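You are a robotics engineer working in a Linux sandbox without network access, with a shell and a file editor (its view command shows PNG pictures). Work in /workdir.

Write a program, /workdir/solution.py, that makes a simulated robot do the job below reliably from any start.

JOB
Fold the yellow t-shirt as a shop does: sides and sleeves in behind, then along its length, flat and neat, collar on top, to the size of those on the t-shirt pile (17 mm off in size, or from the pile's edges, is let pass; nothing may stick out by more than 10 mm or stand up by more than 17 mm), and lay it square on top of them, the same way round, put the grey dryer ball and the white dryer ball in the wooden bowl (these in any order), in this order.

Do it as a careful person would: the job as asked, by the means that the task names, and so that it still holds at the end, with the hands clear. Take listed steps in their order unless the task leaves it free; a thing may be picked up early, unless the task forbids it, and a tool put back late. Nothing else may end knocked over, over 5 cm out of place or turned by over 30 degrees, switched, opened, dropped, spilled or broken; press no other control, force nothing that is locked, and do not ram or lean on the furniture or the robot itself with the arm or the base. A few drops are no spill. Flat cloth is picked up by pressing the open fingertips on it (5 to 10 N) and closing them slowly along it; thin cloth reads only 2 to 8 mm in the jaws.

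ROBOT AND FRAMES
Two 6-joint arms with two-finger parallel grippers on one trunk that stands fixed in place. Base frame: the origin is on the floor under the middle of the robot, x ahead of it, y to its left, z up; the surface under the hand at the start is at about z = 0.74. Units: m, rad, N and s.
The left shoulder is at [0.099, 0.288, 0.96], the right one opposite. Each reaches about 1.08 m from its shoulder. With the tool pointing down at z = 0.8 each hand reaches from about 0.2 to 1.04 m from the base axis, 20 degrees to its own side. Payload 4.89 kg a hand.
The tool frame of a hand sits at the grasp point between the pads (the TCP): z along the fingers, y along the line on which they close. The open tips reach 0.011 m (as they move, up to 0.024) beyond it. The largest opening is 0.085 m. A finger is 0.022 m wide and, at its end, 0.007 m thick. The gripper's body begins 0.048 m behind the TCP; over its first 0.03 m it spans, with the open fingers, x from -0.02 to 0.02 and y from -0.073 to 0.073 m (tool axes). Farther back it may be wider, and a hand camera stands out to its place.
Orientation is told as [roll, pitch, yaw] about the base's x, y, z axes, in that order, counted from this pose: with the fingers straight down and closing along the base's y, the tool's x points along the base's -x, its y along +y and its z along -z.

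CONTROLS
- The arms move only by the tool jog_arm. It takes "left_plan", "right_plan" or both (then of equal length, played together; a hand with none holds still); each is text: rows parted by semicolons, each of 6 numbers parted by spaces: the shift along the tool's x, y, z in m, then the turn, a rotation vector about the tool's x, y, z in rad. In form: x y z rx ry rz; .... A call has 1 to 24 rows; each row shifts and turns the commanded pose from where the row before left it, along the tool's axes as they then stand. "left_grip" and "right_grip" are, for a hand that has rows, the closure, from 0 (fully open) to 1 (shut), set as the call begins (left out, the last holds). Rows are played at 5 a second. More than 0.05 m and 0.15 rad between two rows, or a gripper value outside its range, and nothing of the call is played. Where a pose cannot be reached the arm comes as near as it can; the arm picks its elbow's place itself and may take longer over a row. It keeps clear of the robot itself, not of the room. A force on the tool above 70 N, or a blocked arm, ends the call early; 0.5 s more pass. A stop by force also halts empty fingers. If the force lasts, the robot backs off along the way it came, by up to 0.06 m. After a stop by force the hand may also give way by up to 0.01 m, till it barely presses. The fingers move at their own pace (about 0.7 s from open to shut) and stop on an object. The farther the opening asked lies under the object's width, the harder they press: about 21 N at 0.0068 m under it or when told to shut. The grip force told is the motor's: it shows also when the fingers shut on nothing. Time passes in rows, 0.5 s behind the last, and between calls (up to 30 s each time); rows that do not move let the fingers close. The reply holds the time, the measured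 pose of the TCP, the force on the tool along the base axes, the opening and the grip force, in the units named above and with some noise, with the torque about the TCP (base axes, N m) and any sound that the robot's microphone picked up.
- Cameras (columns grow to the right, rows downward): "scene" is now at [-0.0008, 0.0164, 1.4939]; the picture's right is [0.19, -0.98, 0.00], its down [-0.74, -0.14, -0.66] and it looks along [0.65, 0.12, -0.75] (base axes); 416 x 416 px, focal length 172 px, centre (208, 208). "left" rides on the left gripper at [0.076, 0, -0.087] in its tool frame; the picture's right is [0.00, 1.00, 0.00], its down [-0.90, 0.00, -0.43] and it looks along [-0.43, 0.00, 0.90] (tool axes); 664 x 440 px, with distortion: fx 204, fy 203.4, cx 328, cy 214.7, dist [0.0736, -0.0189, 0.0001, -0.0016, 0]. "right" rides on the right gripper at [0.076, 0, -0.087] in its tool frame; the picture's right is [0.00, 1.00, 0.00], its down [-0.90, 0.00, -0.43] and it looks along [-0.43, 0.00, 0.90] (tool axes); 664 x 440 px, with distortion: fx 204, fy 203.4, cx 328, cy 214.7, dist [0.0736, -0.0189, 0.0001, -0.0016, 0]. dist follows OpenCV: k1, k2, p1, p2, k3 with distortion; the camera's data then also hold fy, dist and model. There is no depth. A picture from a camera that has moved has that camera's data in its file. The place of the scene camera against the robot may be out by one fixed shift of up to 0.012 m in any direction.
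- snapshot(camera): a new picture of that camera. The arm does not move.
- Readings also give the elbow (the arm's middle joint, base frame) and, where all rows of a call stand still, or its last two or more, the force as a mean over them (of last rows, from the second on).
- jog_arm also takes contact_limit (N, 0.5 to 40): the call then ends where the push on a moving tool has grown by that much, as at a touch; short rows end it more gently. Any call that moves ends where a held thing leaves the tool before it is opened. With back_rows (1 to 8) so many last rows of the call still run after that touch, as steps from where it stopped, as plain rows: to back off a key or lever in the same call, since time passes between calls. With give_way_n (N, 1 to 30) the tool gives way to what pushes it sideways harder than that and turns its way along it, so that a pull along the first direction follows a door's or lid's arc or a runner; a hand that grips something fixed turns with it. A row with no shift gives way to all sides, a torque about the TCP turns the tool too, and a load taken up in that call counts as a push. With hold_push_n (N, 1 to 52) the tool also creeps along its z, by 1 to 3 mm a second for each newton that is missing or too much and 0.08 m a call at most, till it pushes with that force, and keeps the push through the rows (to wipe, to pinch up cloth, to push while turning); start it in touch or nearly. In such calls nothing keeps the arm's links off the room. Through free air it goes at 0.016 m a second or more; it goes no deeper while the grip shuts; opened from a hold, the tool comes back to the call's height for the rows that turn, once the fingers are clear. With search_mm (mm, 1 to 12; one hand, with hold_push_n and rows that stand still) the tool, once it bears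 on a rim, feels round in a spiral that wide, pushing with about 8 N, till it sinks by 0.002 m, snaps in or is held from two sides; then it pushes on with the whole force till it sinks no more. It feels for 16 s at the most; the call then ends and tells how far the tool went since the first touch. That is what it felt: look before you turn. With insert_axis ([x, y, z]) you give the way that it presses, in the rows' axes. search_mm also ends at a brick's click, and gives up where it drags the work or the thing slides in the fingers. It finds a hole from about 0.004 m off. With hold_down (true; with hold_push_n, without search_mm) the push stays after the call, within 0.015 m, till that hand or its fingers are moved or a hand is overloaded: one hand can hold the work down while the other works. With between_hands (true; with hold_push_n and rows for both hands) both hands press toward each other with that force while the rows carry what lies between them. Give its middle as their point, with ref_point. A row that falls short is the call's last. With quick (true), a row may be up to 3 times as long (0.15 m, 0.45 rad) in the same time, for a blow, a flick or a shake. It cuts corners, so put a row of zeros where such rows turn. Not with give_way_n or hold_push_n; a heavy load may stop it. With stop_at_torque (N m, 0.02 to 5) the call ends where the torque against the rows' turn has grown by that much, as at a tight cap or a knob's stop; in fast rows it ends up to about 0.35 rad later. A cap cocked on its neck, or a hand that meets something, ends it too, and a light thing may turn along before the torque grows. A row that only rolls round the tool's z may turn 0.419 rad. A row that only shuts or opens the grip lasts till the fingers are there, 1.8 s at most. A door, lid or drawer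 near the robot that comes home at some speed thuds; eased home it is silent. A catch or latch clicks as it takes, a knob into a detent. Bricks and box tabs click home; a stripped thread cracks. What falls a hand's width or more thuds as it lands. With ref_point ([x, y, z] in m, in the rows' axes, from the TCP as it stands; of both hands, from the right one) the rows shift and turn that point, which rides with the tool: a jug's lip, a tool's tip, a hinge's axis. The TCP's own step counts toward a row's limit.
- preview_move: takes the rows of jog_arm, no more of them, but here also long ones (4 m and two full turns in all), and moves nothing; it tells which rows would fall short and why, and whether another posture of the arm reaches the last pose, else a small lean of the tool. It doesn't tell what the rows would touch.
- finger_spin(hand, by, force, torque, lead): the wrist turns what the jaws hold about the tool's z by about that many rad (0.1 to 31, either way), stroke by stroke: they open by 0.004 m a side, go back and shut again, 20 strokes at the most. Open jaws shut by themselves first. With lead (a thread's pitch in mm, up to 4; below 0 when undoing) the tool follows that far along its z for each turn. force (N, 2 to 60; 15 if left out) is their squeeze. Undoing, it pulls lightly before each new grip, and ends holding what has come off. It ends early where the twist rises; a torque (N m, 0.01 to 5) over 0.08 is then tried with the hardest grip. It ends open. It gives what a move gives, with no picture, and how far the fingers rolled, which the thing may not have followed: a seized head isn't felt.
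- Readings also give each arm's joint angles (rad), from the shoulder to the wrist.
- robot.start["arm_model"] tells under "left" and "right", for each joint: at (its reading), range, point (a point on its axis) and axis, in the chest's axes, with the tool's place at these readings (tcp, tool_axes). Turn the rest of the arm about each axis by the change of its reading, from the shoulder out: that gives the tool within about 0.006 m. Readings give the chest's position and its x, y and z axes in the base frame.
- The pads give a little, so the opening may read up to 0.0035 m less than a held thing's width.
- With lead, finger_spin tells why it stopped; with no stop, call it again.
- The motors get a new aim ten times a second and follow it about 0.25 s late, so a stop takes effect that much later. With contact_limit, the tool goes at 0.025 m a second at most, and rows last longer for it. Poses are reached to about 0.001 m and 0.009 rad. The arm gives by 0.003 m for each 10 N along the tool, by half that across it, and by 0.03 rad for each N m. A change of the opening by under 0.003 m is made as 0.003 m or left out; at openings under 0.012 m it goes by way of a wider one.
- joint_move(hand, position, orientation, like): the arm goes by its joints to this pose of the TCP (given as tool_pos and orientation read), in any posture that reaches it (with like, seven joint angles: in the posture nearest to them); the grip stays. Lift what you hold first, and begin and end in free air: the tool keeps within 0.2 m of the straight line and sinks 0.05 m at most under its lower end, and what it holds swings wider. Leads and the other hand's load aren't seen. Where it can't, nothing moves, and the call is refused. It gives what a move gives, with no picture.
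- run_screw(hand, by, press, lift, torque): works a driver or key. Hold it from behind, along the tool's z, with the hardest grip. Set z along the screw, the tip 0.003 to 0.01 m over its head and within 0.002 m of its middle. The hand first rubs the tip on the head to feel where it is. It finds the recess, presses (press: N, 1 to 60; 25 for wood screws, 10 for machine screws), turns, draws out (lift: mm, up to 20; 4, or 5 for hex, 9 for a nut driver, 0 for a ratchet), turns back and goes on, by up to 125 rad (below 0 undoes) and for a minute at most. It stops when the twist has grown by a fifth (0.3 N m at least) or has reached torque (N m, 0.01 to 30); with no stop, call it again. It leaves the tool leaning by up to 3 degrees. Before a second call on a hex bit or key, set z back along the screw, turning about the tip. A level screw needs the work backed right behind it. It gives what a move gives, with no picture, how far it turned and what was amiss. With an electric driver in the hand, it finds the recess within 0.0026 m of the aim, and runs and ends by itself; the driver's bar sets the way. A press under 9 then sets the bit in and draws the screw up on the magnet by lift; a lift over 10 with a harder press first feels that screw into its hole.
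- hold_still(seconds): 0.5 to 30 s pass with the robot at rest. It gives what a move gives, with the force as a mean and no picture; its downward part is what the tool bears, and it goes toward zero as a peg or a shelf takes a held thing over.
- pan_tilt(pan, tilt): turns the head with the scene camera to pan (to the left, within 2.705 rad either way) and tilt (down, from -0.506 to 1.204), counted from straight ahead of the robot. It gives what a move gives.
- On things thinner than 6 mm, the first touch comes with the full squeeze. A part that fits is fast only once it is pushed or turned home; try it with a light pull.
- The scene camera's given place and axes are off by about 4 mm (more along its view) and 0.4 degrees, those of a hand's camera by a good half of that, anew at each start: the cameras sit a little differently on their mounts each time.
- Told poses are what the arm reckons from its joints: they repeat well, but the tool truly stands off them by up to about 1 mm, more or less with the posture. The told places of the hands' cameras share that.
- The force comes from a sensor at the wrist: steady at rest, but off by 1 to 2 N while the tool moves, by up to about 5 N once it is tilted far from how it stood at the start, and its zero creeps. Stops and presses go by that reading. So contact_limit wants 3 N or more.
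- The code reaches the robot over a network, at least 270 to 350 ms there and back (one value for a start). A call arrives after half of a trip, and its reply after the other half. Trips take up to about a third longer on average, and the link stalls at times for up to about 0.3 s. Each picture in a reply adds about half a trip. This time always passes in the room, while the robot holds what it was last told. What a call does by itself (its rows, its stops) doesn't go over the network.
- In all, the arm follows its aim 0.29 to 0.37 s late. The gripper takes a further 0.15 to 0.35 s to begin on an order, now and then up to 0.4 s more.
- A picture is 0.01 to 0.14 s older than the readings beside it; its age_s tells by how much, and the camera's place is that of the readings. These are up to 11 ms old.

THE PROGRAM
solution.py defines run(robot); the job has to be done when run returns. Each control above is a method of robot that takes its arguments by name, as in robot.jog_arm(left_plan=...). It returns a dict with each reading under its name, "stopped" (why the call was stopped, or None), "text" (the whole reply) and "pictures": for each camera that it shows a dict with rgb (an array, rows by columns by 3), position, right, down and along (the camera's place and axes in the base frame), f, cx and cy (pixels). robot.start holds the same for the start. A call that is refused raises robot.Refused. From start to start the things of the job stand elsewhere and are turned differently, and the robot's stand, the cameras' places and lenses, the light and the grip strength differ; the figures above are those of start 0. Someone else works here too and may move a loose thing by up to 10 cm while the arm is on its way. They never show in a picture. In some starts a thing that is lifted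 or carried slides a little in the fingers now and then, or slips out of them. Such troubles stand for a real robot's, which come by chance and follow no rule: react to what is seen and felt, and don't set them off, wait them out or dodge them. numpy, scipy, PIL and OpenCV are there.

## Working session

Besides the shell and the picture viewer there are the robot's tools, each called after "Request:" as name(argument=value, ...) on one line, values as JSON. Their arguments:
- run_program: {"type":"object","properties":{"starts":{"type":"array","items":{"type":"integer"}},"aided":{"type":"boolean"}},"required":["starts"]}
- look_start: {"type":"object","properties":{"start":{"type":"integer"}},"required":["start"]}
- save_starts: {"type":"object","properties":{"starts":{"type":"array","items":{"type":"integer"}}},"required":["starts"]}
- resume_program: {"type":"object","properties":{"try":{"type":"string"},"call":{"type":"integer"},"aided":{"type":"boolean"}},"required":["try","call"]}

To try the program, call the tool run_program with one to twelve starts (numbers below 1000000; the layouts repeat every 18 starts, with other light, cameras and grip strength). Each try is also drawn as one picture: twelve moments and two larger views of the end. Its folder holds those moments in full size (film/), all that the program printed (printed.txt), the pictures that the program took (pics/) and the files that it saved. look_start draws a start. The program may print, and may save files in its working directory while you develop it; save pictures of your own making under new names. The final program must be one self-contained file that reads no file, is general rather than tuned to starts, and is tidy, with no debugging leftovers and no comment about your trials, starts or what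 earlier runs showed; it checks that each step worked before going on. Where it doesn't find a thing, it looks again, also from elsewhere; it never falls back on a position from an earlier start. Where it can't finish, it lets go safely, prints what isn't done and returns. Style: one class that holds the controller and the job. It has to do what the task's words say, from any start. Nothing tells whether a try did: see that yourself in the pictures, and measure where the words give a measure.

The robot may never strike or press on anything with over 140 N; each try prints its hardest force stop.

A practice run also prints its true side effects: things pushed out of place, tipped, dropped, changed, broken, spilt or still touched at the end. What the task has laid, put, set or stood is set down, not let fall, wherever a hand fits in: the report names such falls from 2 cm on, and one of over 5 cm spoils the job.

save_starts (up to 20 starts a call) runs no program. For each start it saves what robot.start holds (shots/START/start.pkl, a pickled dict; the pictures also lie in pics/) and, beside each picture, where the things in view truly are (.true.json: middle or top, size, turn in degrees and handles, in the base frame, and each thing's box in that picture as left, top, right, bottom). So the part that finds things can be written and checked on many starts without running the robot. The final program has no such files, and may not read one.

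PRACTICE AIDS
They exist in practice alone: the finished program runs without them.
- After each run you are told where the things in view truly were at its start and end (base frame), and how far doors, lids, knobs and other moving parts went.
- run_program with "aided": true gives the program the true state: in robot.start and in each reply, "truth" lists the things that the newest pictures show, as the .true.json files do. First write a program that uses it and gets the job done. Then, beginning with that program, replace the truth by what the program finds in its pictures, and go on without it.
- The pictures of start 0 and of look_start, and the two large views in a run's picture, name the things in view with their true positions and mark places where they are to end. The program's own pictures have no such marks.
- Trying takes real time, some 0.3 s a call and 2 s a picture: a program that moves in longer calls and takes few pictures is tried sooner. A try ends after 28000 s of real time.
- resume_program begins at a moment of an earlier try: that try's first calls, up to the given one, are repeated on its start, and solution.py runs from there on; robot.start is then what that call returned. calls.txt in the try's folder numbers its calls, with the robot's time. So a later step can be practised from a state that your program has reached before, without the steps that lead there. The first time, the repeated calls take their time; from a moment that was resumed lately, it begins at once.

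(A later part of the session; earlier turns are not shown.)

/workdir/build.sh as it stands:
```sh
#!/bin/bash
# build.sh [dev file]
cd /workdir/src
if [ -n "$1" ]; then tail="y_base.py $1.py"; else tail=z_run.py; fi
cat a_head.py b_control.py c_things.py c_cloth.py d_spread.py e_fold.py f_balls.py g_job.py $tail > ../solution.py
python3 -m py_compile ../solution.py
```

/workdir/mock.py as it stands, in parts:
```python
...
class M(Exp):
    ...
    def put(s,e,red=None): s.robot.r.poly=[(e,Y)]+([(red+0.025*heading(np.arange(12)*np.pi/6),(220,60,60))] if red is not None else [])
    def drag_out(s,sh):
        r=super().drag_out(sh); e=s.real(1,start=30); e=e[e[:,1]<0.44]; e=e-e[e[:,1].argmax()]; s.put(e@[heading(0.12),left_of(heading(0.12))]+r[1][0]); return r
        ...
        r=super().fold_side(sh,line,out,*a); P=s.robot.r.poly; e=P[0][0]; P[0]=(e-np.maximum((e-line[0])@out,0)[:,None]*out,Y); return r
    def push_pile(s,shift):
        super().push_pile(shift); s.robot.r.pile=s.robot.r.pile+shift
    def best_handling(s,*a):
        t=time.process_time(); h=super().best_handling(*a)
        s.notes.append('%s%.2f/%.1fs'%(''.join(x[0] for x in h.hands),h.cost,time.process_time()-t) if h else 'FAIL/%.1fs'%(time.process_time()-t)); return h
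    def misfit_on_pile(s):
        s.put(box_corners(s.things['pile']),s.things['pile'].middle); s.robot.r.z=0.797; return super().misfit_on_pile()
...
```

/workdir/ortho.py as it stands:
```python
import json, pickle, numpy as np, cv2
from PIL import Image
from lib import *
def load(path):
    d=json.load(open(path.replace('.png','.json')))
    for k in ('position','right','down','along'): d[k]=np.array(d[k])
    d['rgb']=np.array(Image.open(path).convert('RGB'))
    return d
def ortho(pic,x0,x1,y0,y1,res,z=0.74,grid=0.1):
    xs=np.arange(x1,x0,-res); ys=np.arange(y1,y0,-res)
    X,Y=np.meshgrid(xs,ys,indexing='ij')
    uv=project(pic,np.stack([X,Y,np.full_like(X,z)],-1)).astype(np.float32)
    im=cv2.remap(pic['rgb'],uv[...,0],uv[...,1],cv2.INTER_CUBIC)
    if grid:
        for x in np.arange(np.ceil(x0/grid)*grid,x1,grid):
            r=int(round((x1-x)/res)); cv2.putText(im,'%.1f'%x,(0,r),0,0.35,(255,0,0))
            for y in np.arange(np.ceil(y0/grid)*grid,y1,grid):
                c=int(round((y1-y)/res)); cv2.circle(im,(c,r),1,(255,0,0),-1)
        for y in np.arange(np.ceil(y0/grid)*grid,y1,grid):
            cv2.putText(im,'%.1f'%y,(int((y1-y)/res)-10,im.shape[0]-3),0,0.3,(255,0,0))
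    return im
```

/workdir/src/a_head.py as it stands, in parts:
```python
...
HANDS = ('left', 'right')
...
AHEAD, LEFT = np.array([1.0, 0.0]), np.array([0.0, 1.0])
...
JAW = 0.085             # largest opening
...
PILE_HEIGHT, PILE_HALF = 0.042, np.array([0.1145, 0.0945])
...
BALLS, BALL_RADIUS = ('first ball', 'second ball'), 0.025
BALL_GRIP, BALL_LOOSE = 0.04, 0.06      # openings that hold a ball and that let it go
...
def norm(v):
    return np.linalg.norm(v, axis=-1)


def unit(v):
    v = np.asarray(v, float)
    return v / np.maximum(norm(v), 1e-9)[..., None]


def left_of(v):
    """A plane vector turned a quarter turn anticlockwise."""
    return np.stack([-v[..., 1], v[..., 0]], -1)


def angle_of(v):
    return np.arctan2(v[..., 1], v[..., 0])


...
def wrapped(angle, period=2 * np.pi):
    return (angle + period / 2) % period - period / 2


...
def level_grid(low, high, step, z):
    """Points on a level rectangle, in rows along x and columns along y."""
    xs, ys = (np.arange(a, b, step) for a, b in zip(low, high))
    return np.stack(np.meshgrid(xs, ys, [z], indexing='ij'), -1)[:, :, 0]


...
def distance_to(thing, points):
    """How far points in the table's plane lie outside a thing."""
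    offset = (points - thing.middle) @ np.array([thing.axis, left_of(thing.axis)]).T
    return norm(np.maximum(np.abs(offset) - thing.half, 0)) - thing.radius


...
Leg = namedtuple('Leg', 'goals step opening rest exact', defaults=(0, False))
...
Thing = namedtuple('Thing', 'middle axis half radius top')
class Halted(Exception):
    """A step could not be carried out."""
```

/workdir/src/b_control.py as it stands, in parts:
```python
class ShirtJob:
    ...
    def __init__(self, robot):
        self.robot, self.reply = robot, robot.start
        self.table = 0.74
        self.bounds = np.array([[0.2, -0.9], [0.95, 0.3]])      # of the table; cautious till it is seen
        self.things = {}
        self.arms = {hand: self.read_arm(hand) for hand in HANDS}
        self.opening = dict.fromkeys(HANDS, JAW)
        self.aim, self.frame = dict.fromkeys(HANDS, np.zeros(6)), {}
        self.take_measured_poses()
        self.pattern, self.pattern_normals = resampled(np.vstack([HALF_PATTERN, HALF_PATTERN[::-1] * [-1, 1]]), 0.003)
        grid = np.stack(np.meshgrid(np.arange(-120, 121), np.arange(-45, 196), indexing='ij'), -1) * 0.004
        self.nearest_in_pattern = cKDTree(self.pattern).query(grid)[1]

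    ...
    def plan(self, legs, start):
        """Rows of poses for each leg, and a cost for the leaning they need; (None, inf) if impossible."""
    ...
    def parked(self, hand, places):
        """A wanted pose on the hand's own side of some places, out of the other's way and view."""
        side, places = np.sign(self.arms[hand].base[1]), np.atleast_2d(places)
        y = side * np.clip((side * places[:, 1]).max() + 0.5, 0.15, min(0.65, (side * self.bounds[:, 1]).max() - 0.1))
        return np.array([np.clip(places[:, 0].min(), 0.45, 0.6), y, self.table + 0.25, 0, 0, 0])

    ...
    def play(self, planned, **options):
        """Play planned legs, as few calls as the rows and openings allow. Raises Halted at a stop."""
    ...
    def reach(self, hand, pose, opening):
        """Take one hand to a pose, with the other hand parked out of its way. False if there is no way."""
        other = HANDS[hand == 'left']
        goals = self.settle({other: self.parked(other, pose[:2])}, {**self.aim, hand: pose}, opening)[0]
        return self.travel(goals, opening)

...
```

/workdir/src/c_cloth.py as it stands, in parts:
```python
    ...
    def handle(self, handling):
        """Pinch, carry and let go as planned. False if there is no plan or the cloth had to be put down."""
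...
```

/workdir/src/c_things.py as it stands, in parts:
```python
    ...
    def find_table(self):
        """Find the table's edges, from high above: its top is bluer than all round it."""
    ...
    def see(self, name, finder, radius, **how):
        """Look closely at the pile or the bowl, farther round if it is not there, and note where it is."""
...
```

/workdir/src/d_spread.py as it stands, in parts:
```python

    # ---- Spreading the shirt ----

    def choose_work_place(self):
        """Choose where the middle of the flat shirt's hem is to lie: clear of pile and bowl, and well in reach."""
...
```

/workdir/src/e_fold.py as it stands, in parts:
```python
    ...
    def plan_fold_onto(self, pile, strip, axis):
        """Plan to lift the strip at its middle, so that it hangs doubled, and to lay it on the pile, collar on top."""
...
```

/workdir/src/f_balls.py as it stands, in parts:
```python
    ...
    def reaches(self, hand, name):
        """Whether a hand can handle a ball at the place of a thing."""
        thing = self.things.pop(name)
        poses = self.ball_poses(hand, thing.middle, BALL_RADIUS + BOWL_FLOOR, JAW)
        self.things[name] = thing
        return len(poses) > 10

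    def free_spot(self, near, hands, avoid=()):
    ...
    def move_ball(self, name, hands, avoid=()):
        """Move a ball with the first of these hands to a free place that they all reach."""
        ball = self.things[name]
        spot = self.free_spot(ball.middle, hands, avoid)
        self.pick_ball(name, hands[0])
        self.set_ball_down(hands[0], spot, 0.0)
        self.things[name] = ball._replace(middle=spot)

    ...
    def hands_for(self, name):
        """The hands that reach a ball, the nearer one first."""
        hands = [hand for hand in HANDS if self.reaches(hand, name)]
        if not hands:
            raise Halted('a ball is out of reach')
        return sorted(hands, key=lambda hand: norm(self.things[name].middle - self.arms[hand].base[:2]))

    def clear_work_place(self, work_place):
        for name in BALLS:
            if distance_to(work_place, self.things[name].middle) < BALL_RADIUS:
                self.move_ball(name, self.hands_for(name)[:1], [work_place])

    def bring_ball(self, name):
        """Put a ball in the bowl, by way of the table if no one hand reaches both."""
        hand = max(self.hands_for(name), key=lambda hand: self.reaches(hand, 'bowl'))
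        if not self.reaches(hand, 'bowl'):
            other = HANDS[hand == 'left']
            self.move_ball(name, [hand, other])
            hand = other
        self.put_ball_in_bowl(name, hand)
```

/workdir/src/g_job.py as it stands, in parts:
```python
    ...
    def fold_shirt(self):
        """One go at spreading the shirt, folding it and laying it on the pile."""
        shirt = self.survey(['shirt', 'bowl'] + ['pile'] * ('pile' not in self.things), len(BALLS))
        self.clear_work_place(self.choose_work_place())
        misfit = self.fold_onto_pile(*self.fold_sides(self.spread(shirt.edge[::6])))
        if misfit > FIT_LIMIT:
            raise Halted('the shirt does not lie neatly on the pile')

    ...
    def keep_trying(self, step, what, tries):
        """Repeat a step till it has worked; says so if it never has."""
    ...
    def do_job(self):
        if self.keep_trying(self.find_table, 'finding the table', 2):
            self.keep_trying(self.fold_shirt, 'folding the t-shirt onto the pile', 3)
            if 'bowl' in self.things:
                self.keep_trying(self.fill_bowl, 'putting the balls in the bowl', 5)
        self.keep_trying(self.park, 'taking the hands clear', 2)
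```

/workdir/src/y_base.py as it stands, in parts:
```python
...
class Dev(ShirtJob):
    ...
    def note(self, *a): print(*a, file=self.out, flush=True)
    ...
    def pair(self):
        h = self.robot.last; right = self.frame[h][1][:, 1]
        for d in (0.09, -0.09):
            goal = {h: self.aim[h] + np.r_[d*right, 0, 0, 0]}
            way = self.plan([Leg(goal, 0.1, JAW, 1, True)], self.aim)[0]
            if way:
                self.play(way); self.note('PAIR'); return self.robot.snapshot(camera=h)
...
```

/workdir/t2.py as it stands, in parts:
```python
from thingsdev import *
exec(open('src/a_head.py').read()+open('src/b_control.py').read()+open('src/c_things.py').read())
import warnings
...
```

```bash
cd /workdir; python3 - <<'E'
p='src/e_fold.py'; s=open(p).read()
a=s.index('    def push_pile('); b=s.index('    def misfit_on_pile')
s=s[:a]+'''    def push_pile(self, goal):
        """Slide the pile sideways to a goal, with the open fingertips against its lowest shirt."""
        pile = self.things.pop('pile')
        side = np.sign(left_of(pile.axis) @ (goal.middle - pile.middle))
        line = [(pile, 0.03, 0.1, 0.1), (pile, 0.03, 0.004, 0.03), (goal, 0.0, 0.004, 0.015),
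                (goal, 0.03, 0.006, 0.03), (goal, 0.04, 0.13, 0.04)]
        try:
            for lean, hand, flip in itertools.product((0.45, 0.3), HANDS[::-1], (1, -1)):
                legs = []
                for at, gap, height, step in line:
                    inward = side * left_of(at.axis)
                    pose = np.r_[at.middle - inward * (at.half[1] + gap), self.table + height, angle_of(flip * inward), -lean * inward]
                    legs.append(Leg({hand: pose}, step, JAW, 0, True))
                start = {other: self.parked(other, [pile.middle, goal.middle]) for other in HANDS} | legs[0].goals
                planned = self.plan(legs[1:], start)[0]
                if planned and self.reach(hand, start[hand], JAW):
                    self.play(planned)
                    pile = pile._replace(middle=goal.middle, axis=goal.axis)
                    return
            raise Halted('the pile is out of reach')
        finally:
            self.things['pile'] = pile

    def fold_onto_pile(self, strip, axis):
        """Fold the strip onto the pile. A pile that only one hand can reach is slid nearer for it, and back."""
        self.see('pile', self.pile_in, 0.17)
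        home = self.things['pile']
        near = home._replace(middle=np.array([home.middle[0], axis[:, 1].min() - 2 * PILE_HALF[1] - 0.045]), axis=AHEAD)
        handling = self.plan_fold_onto(home, strip, axis)
        self.note('transfer', handling and handling.cost)
        slide = handling is None and self.plan_fold_onto(near, strip, axis) is not None
        self.things['pile'] = home
        try:
            if slide:
                self.push_pile(near)
                self.see('pile', self.pile_in, 0.17)
                handling = self.plan_fold_onto(self.things['pile'], strip, axis)
            if not self.handle(handling):
                raise Halted('the shirt could not be taken to the pile')
            self.things['pile'] = self.things['pile']._replace(top=home.top + 0.04)
            return self.misfit_on_pile()
        finally:
            if slide:
                self.push_pile(home)

'''+s[b:]
open(p,'w').write(s)
p='src/f_balls.py'; s=open(p).read()
s=s.replace('''        return len(poses) > 10
''','''        return (norm(poses[:, 4:]) < 0.45).sum() > 10
''')
open(p,'w').write(s)
E
cat > src/y_exp.py <<'E'

class Exp(Dev):
    cap = 270
    def fold_side(self, *a): self.pair(); return super().fold_side(*a)
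    def fold_onto_pile(self, *a): self.pair(); return super().fold_onto_pile(*a)
    def misfit_on_pile(self):
        r = super().misfit_on_pile(); self.pair(); return r
    def job(self, start):
        self.V = VARIANTS.get(start, VARIANTS[STARTS[0]]); self.note(self.V)
        self.find_table()
        try: self.fold_shirt()
        except Halted as e: self.note('HALT', e)
STARTS = [0, 1, 3, 5, 6, 7, 9, 13, 14, 15, 17, 2]
VARIANTS = {s: dict(over=(0.005, 0.015)[i % 2], lifts=((0.15, 0.15), (0.18, 0.165))[i // 2 % 2], tension=(0.0, 0.008)[i // 4 % 2],
                    tilt=(0.7, 0.35)[(i + i // 2) % 2], gather=(0.04, 0.03)[(i // 2 + i // 4) % 2], widths=((0.189, 0.189), (0.186, 0.176))[i >= 6],
                    shift=0.002, stretch=(0.004, 0.008)[i // 2 % 2], tilt3=(0.55, 0.25)[i % 2], gather3=(0.045, 0.035)[i // 4 % 2]) for i, s in enumerate(STARTS)}
E
sed -i 's/    def push_pile(s,shift):/    def push_pile(s,goal):/; s/super().push_pile(shift); s.robot.r.pile=s.robot.r.pile+shift/super().push_pile(goal); s.robot.r.pile=goal.middle; s.robot.r.pa=heading(angle_of(goal.axis)+0.11)/' mock.py
./build.sh y_exp; export OMP_NUM_THREADS=1 OPENBLAS_NUM_THREADS=1; python3 mock.py "range(18)"; grep -H -E "HALT|TIME" v/mock*.txt
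```

```text
0 [0.33 0.01] t 165 cpu 4 pics 19 l0.01/0.1s lr0.03/0.1s rl0.03/0.7s rl-3.40/0.2s lr0.19/0.2s rl0.24/0.2s lr0.88/0.2s balls [0.744 0.747] 
1 [0.28 0.  ] t 181 cpu 9 pics 20 l0.01/0.1s lr0.03/0.1s rl0.03/0.6s rl-3.51/0.2s rl0.04/0.2s lr0.04/0.1s lr4.57/5.2s balls [0.816 0.82 ] 
2 [0.47 0.  ] t 166 cpu 4 pics 19 l0.13/0.1s lr0.03/0.1s rl0.03/0.3s rl-2.68/0.3s lr0.38/0.2s rl0.45/0.2s lr0.15/0.2s balls [0.806 0.852] 
3 [ 0.28 -0.06] t 164 cpu 8 pics 19 l0.01/0.1s lr0.02/0.2s rl0.02/0.6s rl-3.25/0.2s lr0.23/0.2s rl0.02/0.1s lr3.87/4.1s balls [0.783 0.687] 
4 [0.43 0.  ] t 148 cpu 3 pics 18 l0.06/0.1s lr0.03/0.1s rl0.03/0.3s rl-2.98/0.2s lr0.19/0.2s rl0.19/0.2s lr0.32/0.2s balls [0.773 0.931] 
5 [0.53 0.17] t 163 cpu 3 pics 18 l0.02/0.1s lr0.54/0.2s rl0.54/0.1s rl0.19/0.3s rl1.05/0.2s rl2.30/0.1s lr0.02/0.1s balls [0.823 0.808] 
6 [ 0.28 -0.05] t 181 cpu 8 pics 20 l0.01/0.1s lr0.02/0.2s rl0.02/0.6s rl-3.37/0.2s lr0.80/0.2s rl0.11/0.3s lr4.01/3.9s balls [0.8  0.74] 
7 [ 0.28 -0.31] t 170 cpu 12 pics 19 r0.01/0.2s lr0.13/0.2s rl0.39/0.5s rl-0.50/0.5s lr2.16/0.1s lr0.49/0.2s FAIL/1.6s lr2.91/3.3s lr3.20/3.3s balls [0.789 0.786] 
8 [0.36 0.  ] t 164 cpu 4 pics 19 l0.01/0.1s lr0.02/0.2s rl0.02/0.5s rl-3.33/0.2s lr0.22/0.2s rl0.17/0.2s lr0.82/0.2s balls [0.704 0.728] 
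9 [ 0.48 -0.05] t 165 cpu 3 pics 18 l0.16/0.1s lr0.05/0.2s rl0.05/0.3s rl-2.50/0.2s lr0.29/0.1s rl0.36/0.2s lr0.65/0.2s balls [0.835 0.743] 
10 [0.43 0.  ] t 149 cpu 3 pics 18 l0.07/0.1s lr0.03/0.1s rl0.03/0.3s rl-2.98/0.2s lr0.19/0.2s rl0.19/0.2s lr0.33/0.2s balls [0.694 0.756] 
11 [0.43 0.  ] t 165 cpu 3 pics 19 l0.06/0.1s lr0.03/0.1s rl0.03/0.3s rl-2.98/0.2s lr0.19/0.2s rl0.19/0.2s lr0.10/0.2s balls [0.778 0.858] 
12 [0.32 0.  ] t 165 cpu 4 pics 19 l0.01/0.1s lr0.03/0.2s rl0.02/0.7s rl-3.46/0.3s lr0.21/0.2s rl0.21/0.2s lr0.70/0.4s balls [0.787 0.813] 
13 [ 0.48 -0.34] t 90 cpu 3 pics 11 r0.01/0.1s lr0.87/0.2s rl1.53/0.2s rl2.22/0.4s FAIL/0.4s balls [0.743 0.844] 
14 [0.47 0.  ] t 165 cpu 3 pics 19 l0.13/0.1s lr0.03/0.1s rl0.03/0.3s rl-2.68/0.2s lr0.39/0.2s rl0.34/0.2s lr0.45/0.2s balls [0.856 0.942] 
15 [0.33 0.  ] t 164 cpu 4 pics 19 l0.01/0.1s lr0.03/0.2s rl0.02/0.6s rl-3.46/0.3s lr0.04/0.1s rl0.04/0.2s lr0.15/0.2s balls [0.722 0.764] 
16 [0.39 0.  ] t 165 cpu 3 pics 19 l0.02/0.1s lr0.03/0.1s rl0.03/0.3s rl-3.09/0.3s lr0.22/0.2s rl0.13/0.2s lr0.38/0.2s balls [0.712 0.671] 
17 [0.57 0.  ] t 149 cpu 3 pics 18 l0.40/0.1s lr1.03/0.2s rl0.98/0.2s rl0.07/0.5s lr0.78/0.1s rl0.77/0.1s lr0.49/0.2s balls [0.768 0.868] 
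v/mock13.txt:HALT a side of the shirt is out of reach
```

```bash
cd /workdir; python3 - <<'E'
p='src/e_fold.py'; s=open(p).read()
a=s.index('    def push_pile('); b=s.index('    def fold_onto_pile')
s=s[:a]+s[b:]
open(p,'w').write(s)

p='src/d_spread.py'; s=open(p).read()
a=s.index('    # ---- Spreading'); b=s.index('    def drag_out')
s=s[:a]+'''    # ---- Making room ----

    def slide(self, name, goal, strokes, opening):
        """Slide a thing to a goal along the first of some strokes that a hand can follow.

        A stroke's points are: place, height, the line between the fingers, lean, length of a row.
        """
        thing = self.things.pop(name)
        try:
            for stroke, hand, flip in itertools.product(strokes, HANDS[::-1] if name == 'pile' else HANDS, (0, 1)):
                turn = wrapped(angle_of(stroke[0][2]) + (flip - 0.5) * np.pi)
                legs = [Leg({hand: np.r_[place, self.table + height, turn + wrapped(angle_of(line) - angle_of(stroke[0][2])), lean]},
                            step, opening, 0, True) for place, height, line, lean, step in stroke]
                start = {other: self.parked(other, [thing.middle, goal.middle]) for other in HANDS} | legs[0].goals
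                planned = self.plan(legs[1:], start)[0]
                if planned and self.reach(hand, start[hand], opening):
                    self.play(planned)
                    thing = thing._replace(middle=goal.middle, axis=goal.axis)
                    return
            raise Halted('the %s is out of reach' % name)
        finally:
            self.things[name] = thing

    def push_pile(self, goal):
        """Push the pile sideways, with the open fingertips against its lowest shirt."""
        pile = self.things['pile']
        side = np.sign(left_of(pile.axis) @ (goal.middle - pile.middle))
        line = [(pile, 0.03, 0.1, 0.1), (pile, 0.03, 0.004, 0.03), (goal, 0.0, 0.004, 0.015),
                (goal, 0.03, 0.006, 0.03), (goal, 0.04, 0.13, 0.04)]
        self.slide('pile', goal, [[(at.middle - side * left_of(at.axis) * (at.half[1] + gap), height, at.axis,
                                    -lean * side * left_of(at.axis), step) for at, gap, height, step in line]
                                  for lean in (0.45, 0.3)], JAW)

    def draw_bowl(self, goal):
        """Draw the empty bowl along the table, with the fingers spread in it, till it is seen at a place."""
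        for _ in range(4):
            self.see('bowl', self.bowl_in, 0.1)
            bowl = self.things['bowl']
            if norm(goal - bowl.middle) < 0.02:
                return
            way = unit(goal - bowl.middle)
            line = [(bowl.middle, 0.12, 0.1), (bowl.middle, 0.016, 0.03), (goal + 0.016 * way, 0.016, 0.015),
                    (goal, 0.016, 0.02), (goal, 0.12, 0.04)]
            self.slide('bowl', bowl._replace(middle=goal), [[(place, height, way, -lean * unit(goal - self.arms['left'].base[:2]), step)
                                                             for place, height, step in line] for lean in (0, 0.2)], BALL_LOOSE)
        raise Halted('the bowl could not be moved')

    def best_work_place(self):
        """Where the middle of the flat shirt's hem is to lie: clear of pile and bowl, and well in reach."""
        (front, right), (_, left) = self.bounds
        near = max(front + 0.03, 0.28)
        places = level_grid((near, right + 0.3), (near + 0.11, left - 0.3), 0.01, 0)[..., :2].reshape(-1, 2)
        points = places[:, None] + np.vstack([self.pattern[::6, ::-1] * [1, share] for share in (1, 0.5, 0)])
        room = np.min([distance_to(self.things[name], points).min(1) for name in ('pile', 'bowl')], 0)
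        return places[np.argmax(4 * np.minimum(room, 0.035) - 0.6 * np.abs(places[:, 1]) - places[:, 0])]

    def make_room(self):
        """Choose the work place and clear it. A bowl that crowds it out of the left arm's reach is drawn aside."""
        if self.best_work_place()[1] < -0.2 and self.bowl_home is None:
            self.bowl_home = self.things['bowl'].middle
            self.draw_bowl(np.array([self.bowl_home[0], self.bounds[1, 1] - 0.13]))
        self.hem = self.best_work_place()
        work_place = Thing(self.hem + 0.24 * AHEAD, AHEAD, np.array([0.26, 0.23]), 0.05, self.table)
        for name in BALLS:
            if distance_to(work_place, self.things[name].middle) < BALL_RADIUS:
                self.move_ball(name, self.hands_for(name)[:1], [work_place])

    # ---- Spreading the shirt ----

'''+s[b:]
open(p,'w').write(s)
p='src/f_balls.py'; s=open(p).read()
a=s.index('    def clear_work_place'); b=s.index('    def bring_ball')
s=s[:a]+s[b:]
open(p,'w').write(s)
p='src/g_job.py'; s=open(p).read()
s=s.replace("self.clear_work_place(self.choose_work_place())","self.make_room()")
s=s.replace("""            if 'bowl' in self.things:
""","""            if self.bowl_home is not None:
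                self.keep_trying(lambda: self.draw_bowl(self.bowl_home), 'putting the bowl back', 2)
            if 'bowl' in self.things:
""")
open(p,'w').write(s)
p='src/b_control.py'; s=open(p).read()
s=s.replace("        self.things = {}\n","        self.things, self.hem, self.bowl_home = {}, None, None\n")
open(p,'w').write(s)
p='mock.py'; s=open(p).read()
s=s.replace("    def best_handling(s,*a):","    def slide(s,name,goal,*a):\n        super().slide(name,goal,*a)\n        if name=='bowl': s.robot.r.bowl=goal.middle\n    def best_handling(s,*a):")
open(p,'w').write(s)
p='src/y_exp.py'; s=open(p).read()
s=s.replace("""        except Halted as e: self.note('HALT', e)
""","""        except Halted as e: self.note('HALT', e)
        if self.bowl_home is not None: self.draw_bowl(self.bowl_home)
""").replace('cap = 270','cap = 290')
open(p,'w').write(s)
E
./build.sh y_exp; export OMP_NUM_THREADS=1 OPENBLAS_NUM_THREADS=1; python3 mock.py "[7,13]"; grep -H -E "HALT|TIME" v/mock{7,13}.txt; cut -c1-170 v/mock13.txt | sed -n 5,22p
```

```text
7 [ 0.28 -0.15] t 192 cpu 8 pics 23 l0.10/0.2s lr0.03/0.1s rl0.02/0.5s rl-2.31/0.2s lr0.81/0.2s rl0.04/0.1s FAIL/2.0s lr1.00/0.2s lr2.13/1.8s balls [0.789 0.786] 
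13 [ 0.48 -0.16] t 197 cpu 7 pics 23 r0.43/0.2s lr0.15/0.2s rl0.14/0.7s rl-2.13/0.2s lr1.75/0.1s lr0.65/0.2s FAIL/1.5s lr0.26/0.2s lr0.25/0.2s balls [0.743 0.844] 
[0] t 5.8 n10 o0.085  |l [0.629, -0.097, 1.219, -3.142, -0.25, 0.0] F0 w0.085 |r [0.6, -0.597, 0.99, 0.0, 0.0, 0.0] F0 w0.085
  PIC#2 left
[0] t 9.3 n10 o0.085  |l [0.6, 0.15, 0.99, 0.0, 0.0, 0.0] F0 w0.085 |r [0.713, -0.688, 1.268, 0.0, -0.06, 0.104] F0 w0.085
  PIC#3 right
SURVEY [[0.45, -1.165], [1.21, 0.325]] {'bowl': [0.851, 0.019], 'pile': [0.605, -0.811], 'first ball': [0.809, -0.824], 'second ball': [0.812, -0.723]}
[1] t 11.8 n5 o0.085  |l [0.883, 0.067, 0.87, 0.785, 0.0, 0.12] F0 w0.085 |r [0.6, -0.433, 0.99, 0.0, 0.0, 0.0] F0 w0.085
  PIC#4 left
[1] t 14.1 n4 o0.060  |l [0.851, 0.02, 0.86, 0.002, 0.0, 0.0] F0 w0.06 |r [0.6, -0.48, 0.99, 0.0, 0.0, 0.0] F0 w0.06
[1] t 19.2 n21 o0.060  |l [0.851, 0.195, 0.86, 0.002, 0.0, 0.0] F0 w0.06
[1] t 20.7 n3 o0.085  |l [0.904, 0.208, 0.871, 0.0, 0.06, 0.104] F0 w0.085 |r [0.6, -0.292, 0.99, 0.0, 0.0, 0.0] F0 w0.085
  PIC#5 left
[1] t 23.0 n4 o0.085  |l [0.66, -0.045, 0.912, 0.0, 0.12, 0.0] F0 w0.085 |r [0.6, -0.545, 0.99, 0.0, 0.0, 0.0] F0 w0.085
  PIC#6 left
fit 0.32 hem 0.00 neck 0.00 sleeves [0.99 0.  ] area 0.036 print 0 along 18
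drag 0.42688924691021757
[1] t 26.5 n10 o0.040  |l [0.6, 0.225, 0.99, 0.0, 0.0, 0.0] F0 w0.04 |r [0.661, -0.156, 0.76, 2.01, 0.0, 0.0] F0 w0.04
[1] t 28.2 n4 o0.040  |r [0.661, -0.156, 0.74, 2.01, 0.0, 0.0] F6.8 w0.04
[1] t 29.9 n4 o0.000  |r [0.661, -0.156, 0.74, 2.01, 0.0, 0.0] F9.0 w0.004
```

Request:
run_program(starts=[0,1,3,5,6,7,9,13,14,15,17,2], aided=true)

```text
start 0: the program ran to its end; ended at 286 s after 125 calls; force stops 0; side effects: none; picture: runs/020_start0/film.png
truly, at the start (base frame, m): yellow t-shirt middle [0.494, 0.42, 0.766], its own corners (two of the hem, then the upper outer ends) [[0.513, 0.415, 0.741], [0.472, 0.468, 0.741], [0.446, 0.502, 0.745], [0.568, 0.355, 0.741]], the middle of its top edge [0.48, 0.534, 0.741], 24% lying open; grey dryer ball middle [0.778, -0.198, 0.765], turned -91.0 degrees; bowl top [0.662, 0.4, 0.746], turned -110.0 degrees; white dryer ball middle [0.672, -0.347, 0.765], turned -103.0 degrees; folded blue t-shirt middle [0.473, -0.317, 0.771], turned -90.0 degrees; wooden bowl middle [0.662, 0.4, 0.763], turned -110.0 degrees; folded green t-shirt middle [0.472, -0.326, 0.75], turned -93.0 degrees
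truly, at the end (base frame, m): yellow t-shirt middle [0.463, -0.315, 0.794], its own corners (two of the hem, then the upper outer ends) [[0.575, -0.257, 0.787], [0.541, -0.396, 0.796], [0.495, -0.332, 0.787], [0.501, -0.323, 0.797]], the middle of its top edge [0.565, -0.307, 0.788], 30% lying open; grey dryer ball middle [0.781, -0.335, 0.765], turned -91.0 degrees; bowl top [0.662, 0.4, 0.746], turned -110.0 degrees; white dryer ball middle [0.672, -0.347, 0.765], turned -103.0 degrees; folded blue t-shirt middle [0.473, -0.317, 0.771], turned -90.0 degrees; folded green t-shirt middle [0.472, -0.326, 0.75], turned -93.0 degrees; wooden bowl middle [0.662, 0.4, 0.763], turned -110.0 degrees

start 1: the program ran to its end; ended at 238 s after 98 calls; force stops 0; side effects: none; picture: runs/020_start1/film.png
truly, at the start (base frame, m): yellow t-shirt middle [0.354, 0.384, 0.766], its own corners (two of the hem, then the upper outer ends) [[0.369, 0.373, 0.741], [0.354, 0.438, 0.741], [0.345, 0.479, 0.745], [0.394, 0.294, 0.741]], the middle of its top edge [0.389, 0.494, 0.741], 23% lying open; grey dryer ball middle [0.479, -0.232, 0.765], turned -78.0 degrees; bowl top [0.628, 0.461, 0.746], turned -64.0 degrees; white dryer ball middle [0.608, -0.27, 0.765], turned -88.0 degrees; wooden bowl middle [0.628, 0.461, 0.763], turned -64.0 degrees
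truly, at the end (base frame, m): yellow t-shirt middle [0.352, -0.389, 0.791], its own corners (two of the hem, then the upper outer ends) [[0.451, -0.293, 0.791], [0.469, -0.468, 0.791], [0.417, -0.412, 0.787], [0.409, -0.373, 0.787]], the middle of its top edge [0.453, -0.368, 0.788], 33% lying open; grey dryer ball middle [0.662, -0.358, 0.765], turned -78.0 degrees; bowl top [0.628, 0.461, 0.746], turned -64.0 degrees; white dryer ball middle [0.559, -0.356, 0.765], turned -87.0 degrees; folded blue t-shirt middle [0.367, -0.388, 0.771], turned -84.0 degrees; folded green t-shirt middle [0.369, -0.393, 0.75], turned -86.0 degrees; wooden bowl middle [0.628, 0.461, 0.763], turned -64.0 degrees

start 3: the program ran to its end; ended at 292 s after 158 calls; force stops 13, the hardest at 70 N; side effects: sk tee is still touched; picture: runs/020_start3/film.png
truly, at the start (base frame, m): yellow t-shirt middle [0.321, 0.374, 0.766], its own corners (two of the hem, then the upper outer ends) [[0.339, 0.368, 0.741], [0.303, 0.424, 0.741], [0.28, 0.46, 0.745], [0.389, 0.303, 0.741]], the middle of its top edge [0.317, 0.489, 0.741], 24% lying open; grey dryer ball middle [0.693, -0.32, 0.765], turned -119.0 degrees; bowl top [0.542, 0.274, 0.746], turned -89.0 degrees; white dryer ball middle [0.641, -0.406, 0.765], turned -117.0 degrees; wooden bowl middle [0.542, 0.274, 0.763], turned -89.0 degrees; laundry whitener box middle [0.84, 0.55, 0.825], turned -84.0 degrees; folded blue t-shirt middle [0.379, -0.399, 0.771], turned -88.0 degrees
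truly, at the end (base frame, m): yellow t-shirt middle [0.496, 0.053, 0.75], its own corners (two of the hem, then the upper outer ends) [[0.442, -0.008, 0.764], [0.341, 0.273, 0.756], [0.432, -0.056, 0.747], [0.636, -0.005, 0.744]], the middle of its top edge [0.522, -0.093, 0.757], 41% lying open; bowl top [0.542, 0.274, 0.746], turned -89.0 degrees; white dryer ball middle [0.641, -0.406, 0.765], turned -117.0 degrees; wooden bowl middle [0.542, 0.274, 0.763], turned -89.0 degrees
Handling the shirt was broken off: stopped in row 4 (left hand): the force on the tool passed its limit at 70 N (the readings are from after the stop); the commanded pose is now the measured one
Handling the shirt was broken off: stopped in row 1 (left hand): the force on the tool passed its limit at 70 N (the readings are from after the stop); the commanded pose is now the measured one
Handling the shirt was broken off: stopped in row 1 (left hand): the force on the tool passed its limit at 70 N (the readings are from after the stop); the commanded pose is now the measured one
Handling the shirt was broken off: stopped in row 1 (left hand): the force on the tool passed its limit at 70 N (the readings are from after the stop); the commanded pose is now the measured one
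Handling the shirt was broken off: stopped in row 1 (left hand): the force on the tool passed its limit at 70 N (the readings are from after the stop); the commanded pose is now the measured one
Handling the shirt was broken off: stopped in row 3 (left hand): the force on the tool passed its limit at 70 N (the readings are from after the stop); the commanded pose is now the measured one
Handling the shirt was broken off: stopped in row 1 (left hand): the force on the tool passed its limit at 70 N (the readings are from after the stop); the commanded pose is now the measured one
Handling the shirt was broken off: stopped in row 1 (left hand): the force on the tool passed its limit at 70 N (the readings are from after the stop); the commanded pose is now the measured one
Handling the shirt was broken off: stopped in row 1 (left hand): the force on the tool passed its limit at 70 N (the readings are from after the stop); the commanded pose is now the measured one
Handling the shirt was broken off: stopped in row 1 (left hand): the force on the tool passed its limit at 70 N (the readings are from after the stop); the commanded pose is now the measured one
Handling the shirt was broken off: stopped in row 1 (left hand): the force on the tool passed its limit at 70 N (the readings are from after the stop); the commanded pose is now the measured one
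Handling the shirt was broken off: stopped in row 1 (left hand): the force on the tool passed its limit at 70 N (the readings are from after the stop); the commanded pose is now the measured one

start 5: the program ran to its end; ended at 173 s after 77 calls; force stops 0; side effects: none; picture: runs/020_start5/film.png
truly, at the start (base frame, m): yellow t-shirt middle [0.651, 0.487, 0.766], its own corners (two of the hem, then the upper outer ends) [[0.668, 0.479, 0.741], [0.64, 0.539, 0.741], [0.621, 0.577, 0.745], [0.71, 0.408, 0.741]], the middle of its top edge [0.661, 0.602, 0.741], 24% lying open; grey dryer ball middle [0.928, -0.128, 0.765], turned -108.0 degrees; bowl top [0.896, 0.532, 0.746], turned -103.0 degrees; white dryer ball middle [0.901, -0.276, 0.765], turned -103.0 degrees
truly, at the end (base frame, m): yellow t-shirt middle [0.663, -0.139, 0.792], its own corners (two of the hem, then the upper outer ends) [[0.756, -0.037, 0.783], [0.765, -0.234, 0.742], [0.728, -0.179, 0.79], [0.693, -0.08, 0.807]], the middle of its top edge [0.766, -0.109, 0.797], 34% lying open; grey dryer ball middle [0.928, -0.128, 0.765], turned -108.0 degrees; bowl top [0.896, 0.532, 0.746], turned -103.0 degrees; white dryer ball middle [0.901, -0.276, 0.765], turned -103.0 degrees; folded blue t-shirt middle [0.667, -0.133, 0.771], turned -79.0 degrees; folded green t-shirt middle [0.669, -0.135, 0.75], turned -81.0 degrees; wooden bowl middle [0.896, 0.532, 0.763], turned -103.0 degrees

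start 6: the program ran to its end; ended at 227 s after 97 calls; force stops 0; side effects: none; picture: runs/020_start6/film.png
truly, at the start (base frame, m): yellow t-shirt middle [0.354, 0.476, 0.766], its own corners (two of the hem, then the upper outer ends) [[0.37, 0.465, 0.741], [0.351, 0.529, 0.741], [0.338, 0.569, 0.745], [0.401, 0.389, 0.741]], the middle of its top edge [0.381, 0.587, 0.741], 24% lying open; grey dryer ball middle [0.597, -0.302, 0.765], turned -68.0 degrees; bowl top [0.592, 0.304, 0.746], turned -59.0 degrees; white dryer ball middle [0.677, -0.347, 0.765], turned -107.0 degrees; wooden bowl middle [0.592, 0.304, 0.763], turned -59.0 degrees; laundry whitener box middle [0.84, 0.65, 0.825], turned -84.0 degrees; folded blue t-shirt middle [0.358, -0.367, 0.771], turned -86.0 degrees
truly, at the end (base frame, m): yellow t-shirt middle [0.352, -0.366, 0.79], its own corners (two of the hem, then the upper outer ends) [[0.447, -0.254, 0.781], [0.445, -0.463, 0.763], [0.421, -0.388, 0.79], [0.413, -0.343, 0.788]], the middle of its top edge [0.45, -0.353, 0.789], 33% lying open; grey dryer ball middle [0.56, -0.498, 0.765], turned -71.0 degrees; bowl top [0.592, 0.304, 0.746], turned -59.0 degrees; white dryer ball middle [0.639, -0.44, 0.765], turned -108.0 degrees; folded blue t-shirt middle [0.358, -0.367, 0.771], turned -86.0 degrees; folded green t-shirt middle [0.36, -0.373, 0.75], turned -89.0 degrees; wooden bowl middle [0.592, 0.304, 0.763], turned -59.0 degrees; dryer sheets box middle [0.83, -0.55, 0.79], turned -98.0 degrees

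start 7: the program ran to its end; ended at 238 s after 98 calls; force stops 0; side effects: none; picture: runs/020_start7/film.png
truly, at the start (base frame, m): yellow t-shirt middle [0.409, 0.011, 0.766], its own corners (two of the hem, then the upper outer ends) [[0.428, 0.007, 0.741], [0.386, 0.059, 0.741], [0.359, 0.092, 0.745], [0.485, -0.052, 0.741]], the middle of its top edge [0.393, 0.125, 0.741], 24% lying open; grey dryer ball middle [0.721, -0.731, 0.765], turned -97.0 degrees; bowl top [0.577, 0.045, 0.746], turned -90.0 degrees; white dryer ball middle [0.624, -0.74, 0.765], turned -127.0 degrees; wooden bowl middle [0.577, 0.045, 0.763], turned -90.0 degrees; folded blue t-shirt middle [0.419, -0.775, 0.771], turned -78.0 degrees; folded green t-shirt middle [0.421, -0.777, 0.75], turned -80.0 degrees
truly, at the end (base frame, m): yellow t-shirt middle [0.408, -0.772, 0.788], its own corners (two of the hem, then the upper outer ends) [[0.49, -0.654, 0.744], [0.517, -0.868, 0.769], [0.477, -0.833, 0.791], [0.471, -0.728, 0.787]], the middle of its top edge [0.509, -0.739, 0.791], 35% lying open; grey dryer ball middle [0.721, -0.731, 0.765], turned -97.0 degrees; bowl top [0.575, 0.051, 0.746], turned -87.0 degrees; white dryer ball middle [0.624, -0.74, 0.765], turned -127.0 degrees; wooden bowl middle [0.575, 0.051, 0.763], turned -87.0 degrees; laundry whitener box middle [0.89, 0.2, 0.825], turned -84.0 degrees; folded blue t-shirt middle [0.417, -0.781, 0.771], turned -83.0 degrees; folded green t-shirt middle [0.419, -0.776, 0.75], turned -85.0 degrees

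start 9: the program ran to its end; ended at 188 s after 85 calls; force stops 0; side effects: none; picture: runs/020_start9/film.png
truly, at the start (base frame, m): yellow t-shirt middle [0.639, 0.383, 0.766], its own corners (two of the hem, then the upper outer ends) [[0.657, 0.376, 0.741], [0.626, 0.435, 0.741], [0.606, 0.472, 0.745], [0.702, 0.307, 0.741]], the middle of its top edge [0.645, 0.498, 0.741], 24% lying open; grey dryer ball middle [0.948, -0.212, 0.765], turned -87.0 degrees; bowl top [0.843, 0.313, 0.746], turned -105.0 degrees; white dryer ball middle [0.889, -0.429, 0.765], turned -118.0 degrees; folded blue t-shirt middle [0.62, -0.427, 0.771], turned -99.0 degrees; folded green t-shirt middle [0.617, -0.44, 0.75], turned -102.0 degrees
truly, at the end (base frame, m): yellow t-shirt middle [0.625, -0.431, 0.791], its own corners (two of the hem, then the upper outer ends) [[0.718, -0.351, 0.756], [0.719, -0.552, 0.764], [0.691, -0.486, 0.79], [0.677, -0.391, 0.794]], the middle of its top edge [0.726, -0.446, 0.789], 35% lying open; grey dryer ball middle [0.964, -0.501, 0.765], turned -87.0 degrees; bowl top [0.843, 0.313, 0.746], turned -105.0 degrees; white dryer ball middle [0.889, -0.429, 0.765], turned -118.0 degrees; folded blue t-shirt middle [0.62, -0.427, 0.771], turned -99.0 degrees; folded green t-shirt middle [0.617, -0.44, 0.75], turned -102.0 degrees; wooden bowl middle [0.843, 0.313, 0.763], turned -105.0 degrees

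start 13: the program ran to its end; ended at 233 s after 99 calls; force stops 0; side effects: none; picture: runs/020_start13/film.png
truly, at the start (base frame, m): yellow t-shirt middle [0.61, -0.05, 0.766], its own corners (two of the hem, then the upper outer ends) [[0.626, -0.058, 0.741], [0.599, 0.003, 0.741], [0.58, 0.041, 0.745], [0.668, -0.13, 0.741]], the middle of its top edge [0.621, 0.065, 0.741], 24% lying open; grey dryer ball middle [0.812, -0.723, 0.765], turned -58.0 degrees; bowl top [0.851, 0.019, 0.746], turned -88.0 degrees; white dryer ball middle [0.809, -0.824, 0.765], turned -102.0 degrees; wooden bowl middle [0.851, 0.019, 0.763], turned -88.0 degrees
truly, at the end (base frame, m): yellow t-shirt middle [0.593, -0.8, 0.79], its own corners (two of the hem, then the upper outer ends) [[0.703, -0.718, 0.783], [0.694, -0.905, 0.795], [0.652, -0.839, 0.79], [0.666, -0.787, 0.787]], the middle of its top edge [0.699, -0.789, 0.786], 32% lying open; grey dryer ball middle [0.812, -0.723, 0.765], turned -58.0 degrees; bowl top [0.849, 0.023, 0.746], turned -86.0 degrees; white dryer ball middle [0.809, -0.824, 0.765], turned -102.0 degrees; wooden bowl middle [0.849, 0.023, 0.763], turned -86.0 degrees; laundry whitener box middle [1.09, 0.2, 0.825], turned -84.0 degrees; folded blue t-shirt middle [0.592, -0.812, 0.771], turned -93.0 degrees; folded green t-shirt middle [0.591, -0.812, 0.75], turned -95.0 degrees

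start 14: the program ran to its end; ended at 201 s after 86 calls; force stops 0; side effects: none; picture: runs/020_start14/film.png
truly, at the start (base frame, m): yellow t-shirt middle [0.616, 0.309, 0.766], its own corners (two of the hem, then the upper outer ends) [[0.632, 0.299, 0.741], [0.61, 0.362, 0.741], [0.595, 0.401, 0.745], [0.667, 0.224, 0.741]], the middle of its top edge [0.638, 0.422, 0.741], 23% lying open; grey dryer ball middle [0.788, -0.236, 0.765], turned -67.0 degrees; bowl top [0.839, 0.501, 0.746], turned -117.0 degrees; white dryer ball middle [0.906, -0.439, 0.765], turned -108.0 degrees; wooden bowl middle [0.839, 0.501, 0.763], turned -117.0 degrees; folded blue t-shirt middle [0.623, -0.435, 0.771], turned -94.0 degrees; folded green t-shirt middle [0.621, -0.447, 0.75], turned -96.0 degrees
truly, at the end (base frame, m): yellow t-shirt middle [0.612, -0.43, 0.795], its own corners (two of the hem, then the upper outer ends) [[0.716, -0.355, 0.788], [0.728, -0.525, 0.785], [0.661, -0.434, 0.788], [0.661, -0.416, 0.798]], the middle of its top edge [0.718, -0.429, 0.786], 30% lying open; grey dryer ball middle [0.825, -0.346, 0.765], turned -68.0 degrees; bowl top [0.839, 0.501, 0.746], turned -117.0 degrees; white dryer ball middle [0.906, -0.439, 0.765], turned -108.0 degrees; folded blue t-shirt middle [0.623, -0.435, 0.771], turned -94.0 degrees; folded green t-shirt middle [0.621, -0.447, 0.75], turned -96.0 degrees

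start 15: the program ran to its end; ended at 188 s after 86 calls; force stops 0; side effects: none; picture: runs/020_start15/film.png
truly, at the start (base frame, m): yellow t-shirt middle [0.473, 0.453, 0.766], its own corners (two of the hem, then the upper outer ends) [[0.492, 0.453, 0.741], [0.441, 0.496, 0.741], [0.409, 0.523, 0.745], [0.56, 0.405, 0.741]], the middle of its top edge [0.435, 0.562, 0.741], 24% lying open; grey dryer ball middle [0.725, -0.271, 0.765], turned -83.0 degrees; bowl top [0.678, 0.358, 0.746], turned -57.0 degrees; white dryer ball middle [0.676, -0.406, 0.765], turned -60.0 degrees; wooden bowl middle [0.678, 0.358, 0.763], turned -57.0 degrees; folded blue t-shirt middle [0.457, -0.317, 0.771], turned -89.0 degrees; folded green t-shirt middle [0.456, -0.325, 0.75], turned -92.0 degrees
truly, at the end (base frame, m): yellow t-shirt middle [0.444, -0.318, 0.792], its own corners (two of the hem, then the upper outer ends) [[0.558, -0.242, 0.793], [0.559, -0.434, 0.761], [0.478, -0.329, 0.787], [0.48, -0.315, 0.797]], the middle of its top edge [0.541, -0.307, 0.789], 32% lying open; grey dryer ball middle [0.782, -0.355, 0.765], turned -82.0 degrees; bowl top [0.678, 0.358, 0.746], turned -57.0 degrees; white dryer ball middle [0.676, -0.406, 0.765], turned -60.0 degrees; folded blue t-shirt middle [0.457, -0.317, 0.771], turned -89.0 degrees; folded green t-shirt middle [0.456, -0.325, 0.75], turned -92.0 degrees; wooden bowl middle [0.678, 0.358, 0.763], turned -57.0 degrees

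start 17: the program ran to its end; ended at 186 s after 80 calls; force stops 0; side effects: none; picture: runs/020_start17/film.png
truly, at the start (base frame, m): yellow t-shirt middle [0.735, 0.302, 0.766], its own corners (two of the hem, then the upper outer ends) [[0.752, 0.294, 0.741], [0.723, 0.354, 0.741], [0.703, 0.392, 0.745], [0.795, 0.224, 0.741]], the middle of its top edge [0.743, 0.417, 0.741], 24% lying open; grey dryer ball middle [0.923, -0.341, 0.765], turned -56.0 degrees; bowl top [0.96, 0.426, 0.746], turned -104.0 degrees; white dryer ball middle [0.916, -0.441, 0.765], turned -103.0 degrees; folded blue t-shirt middle [0.723, -0.332, 0.771], turned -93.0 degrees; folded green t-shirt middle [0.721, -0.344, 0.75], turned -96.0 degrees
truly, at the end (base frame, m): yellow t-shirt middle [0.721, -0.337, 0.796], its own corners (two of the hem, then the upper outer ends) [[0.822, -0.252, 0.783], [0.803, -0.434, 0.78], [0.784, -0.406, 0.803], [0.771, -0.291, 0.794]], the middle of its top edge [0.838, -0.326, 0.804], 33% lying open; grey dryer ball middle [0.923, -0.341, 0.765], turned -56.0 degrees; bowl top [0.96, 0.426, 0.746], turned -104.0 degrees; white dryer ball middle [0.916, -0.441, 0.765], turned -103.0 degrees; folded blue t-shirt middle [0.723, -0.332, 0.771], turned -93.0 degrees; folded green t-shirt middle [0.721, -0.344, 0.75], turned -96.0 degrees

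start 2: the program ran to its end; ended at 190 s after 86 calls; force stops 0; side effects: none; picture: runs/020_start2/film.png
truly, at the start (base frame, m): yellow t-shirt middle [0.611, 0.424, 0.766], its own corners (two of the hem, then the upper outer ends) [[0.629, 0.421, 0.741], [0.584, 0.47, 0.741], [0.555, 0.501, 0.745], [0.691, 0.366, 0.741]], the middle of its top edge [0.586, 0.536, 0.741], 24% lying open; grey dryer ball middle [0.925, -0.195, 0.765], turned -117.0 degrees; bowl top [0.843, 0.452, 0.746], turned -94.0 degrees; white dryer ball middle [0.864, -0.4, 0.765], turned -64.0 degrees; folded blue t-shirt middle [0.606, -0.427, 0.771], turned -84.0 degrees; folded green t-shirt middle [0.608, -0.432, 0.75], turned -87.0 degrees; wooden bowl middle [0.843, 0.452, 0.763], turned -94.0 degrees
truly, at the end (base frame, m): yellow t-shirt middle [0.593, -0.426, 0.794], its own corners (two of the hem, then the upper outer ends) [[0.689, -0.362, 0.792], [0.698, -0.501, 0.798], [0.645, -0.412, 0.788], [0.637, -0.414, 0.804]], the middle of its top edge [0.695, -0.409, 0.785], 31% lying open; grey dryer ball middle [0.963, -0.36, 0.765], turned -112.0 degrees; bowl top [0.843, 0.452, 0.746], turned -94.0 degrees; white dryer ball middle [0.864, -0.4, 0.765], turned -64.0 degrees; folded blue t-shirt middle [0.606, -0.427, 0.771], turned -84.0 degrees; folded green t-shirt middle [0.608, -0.432, 0.75], turned -87.0 degrees
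```

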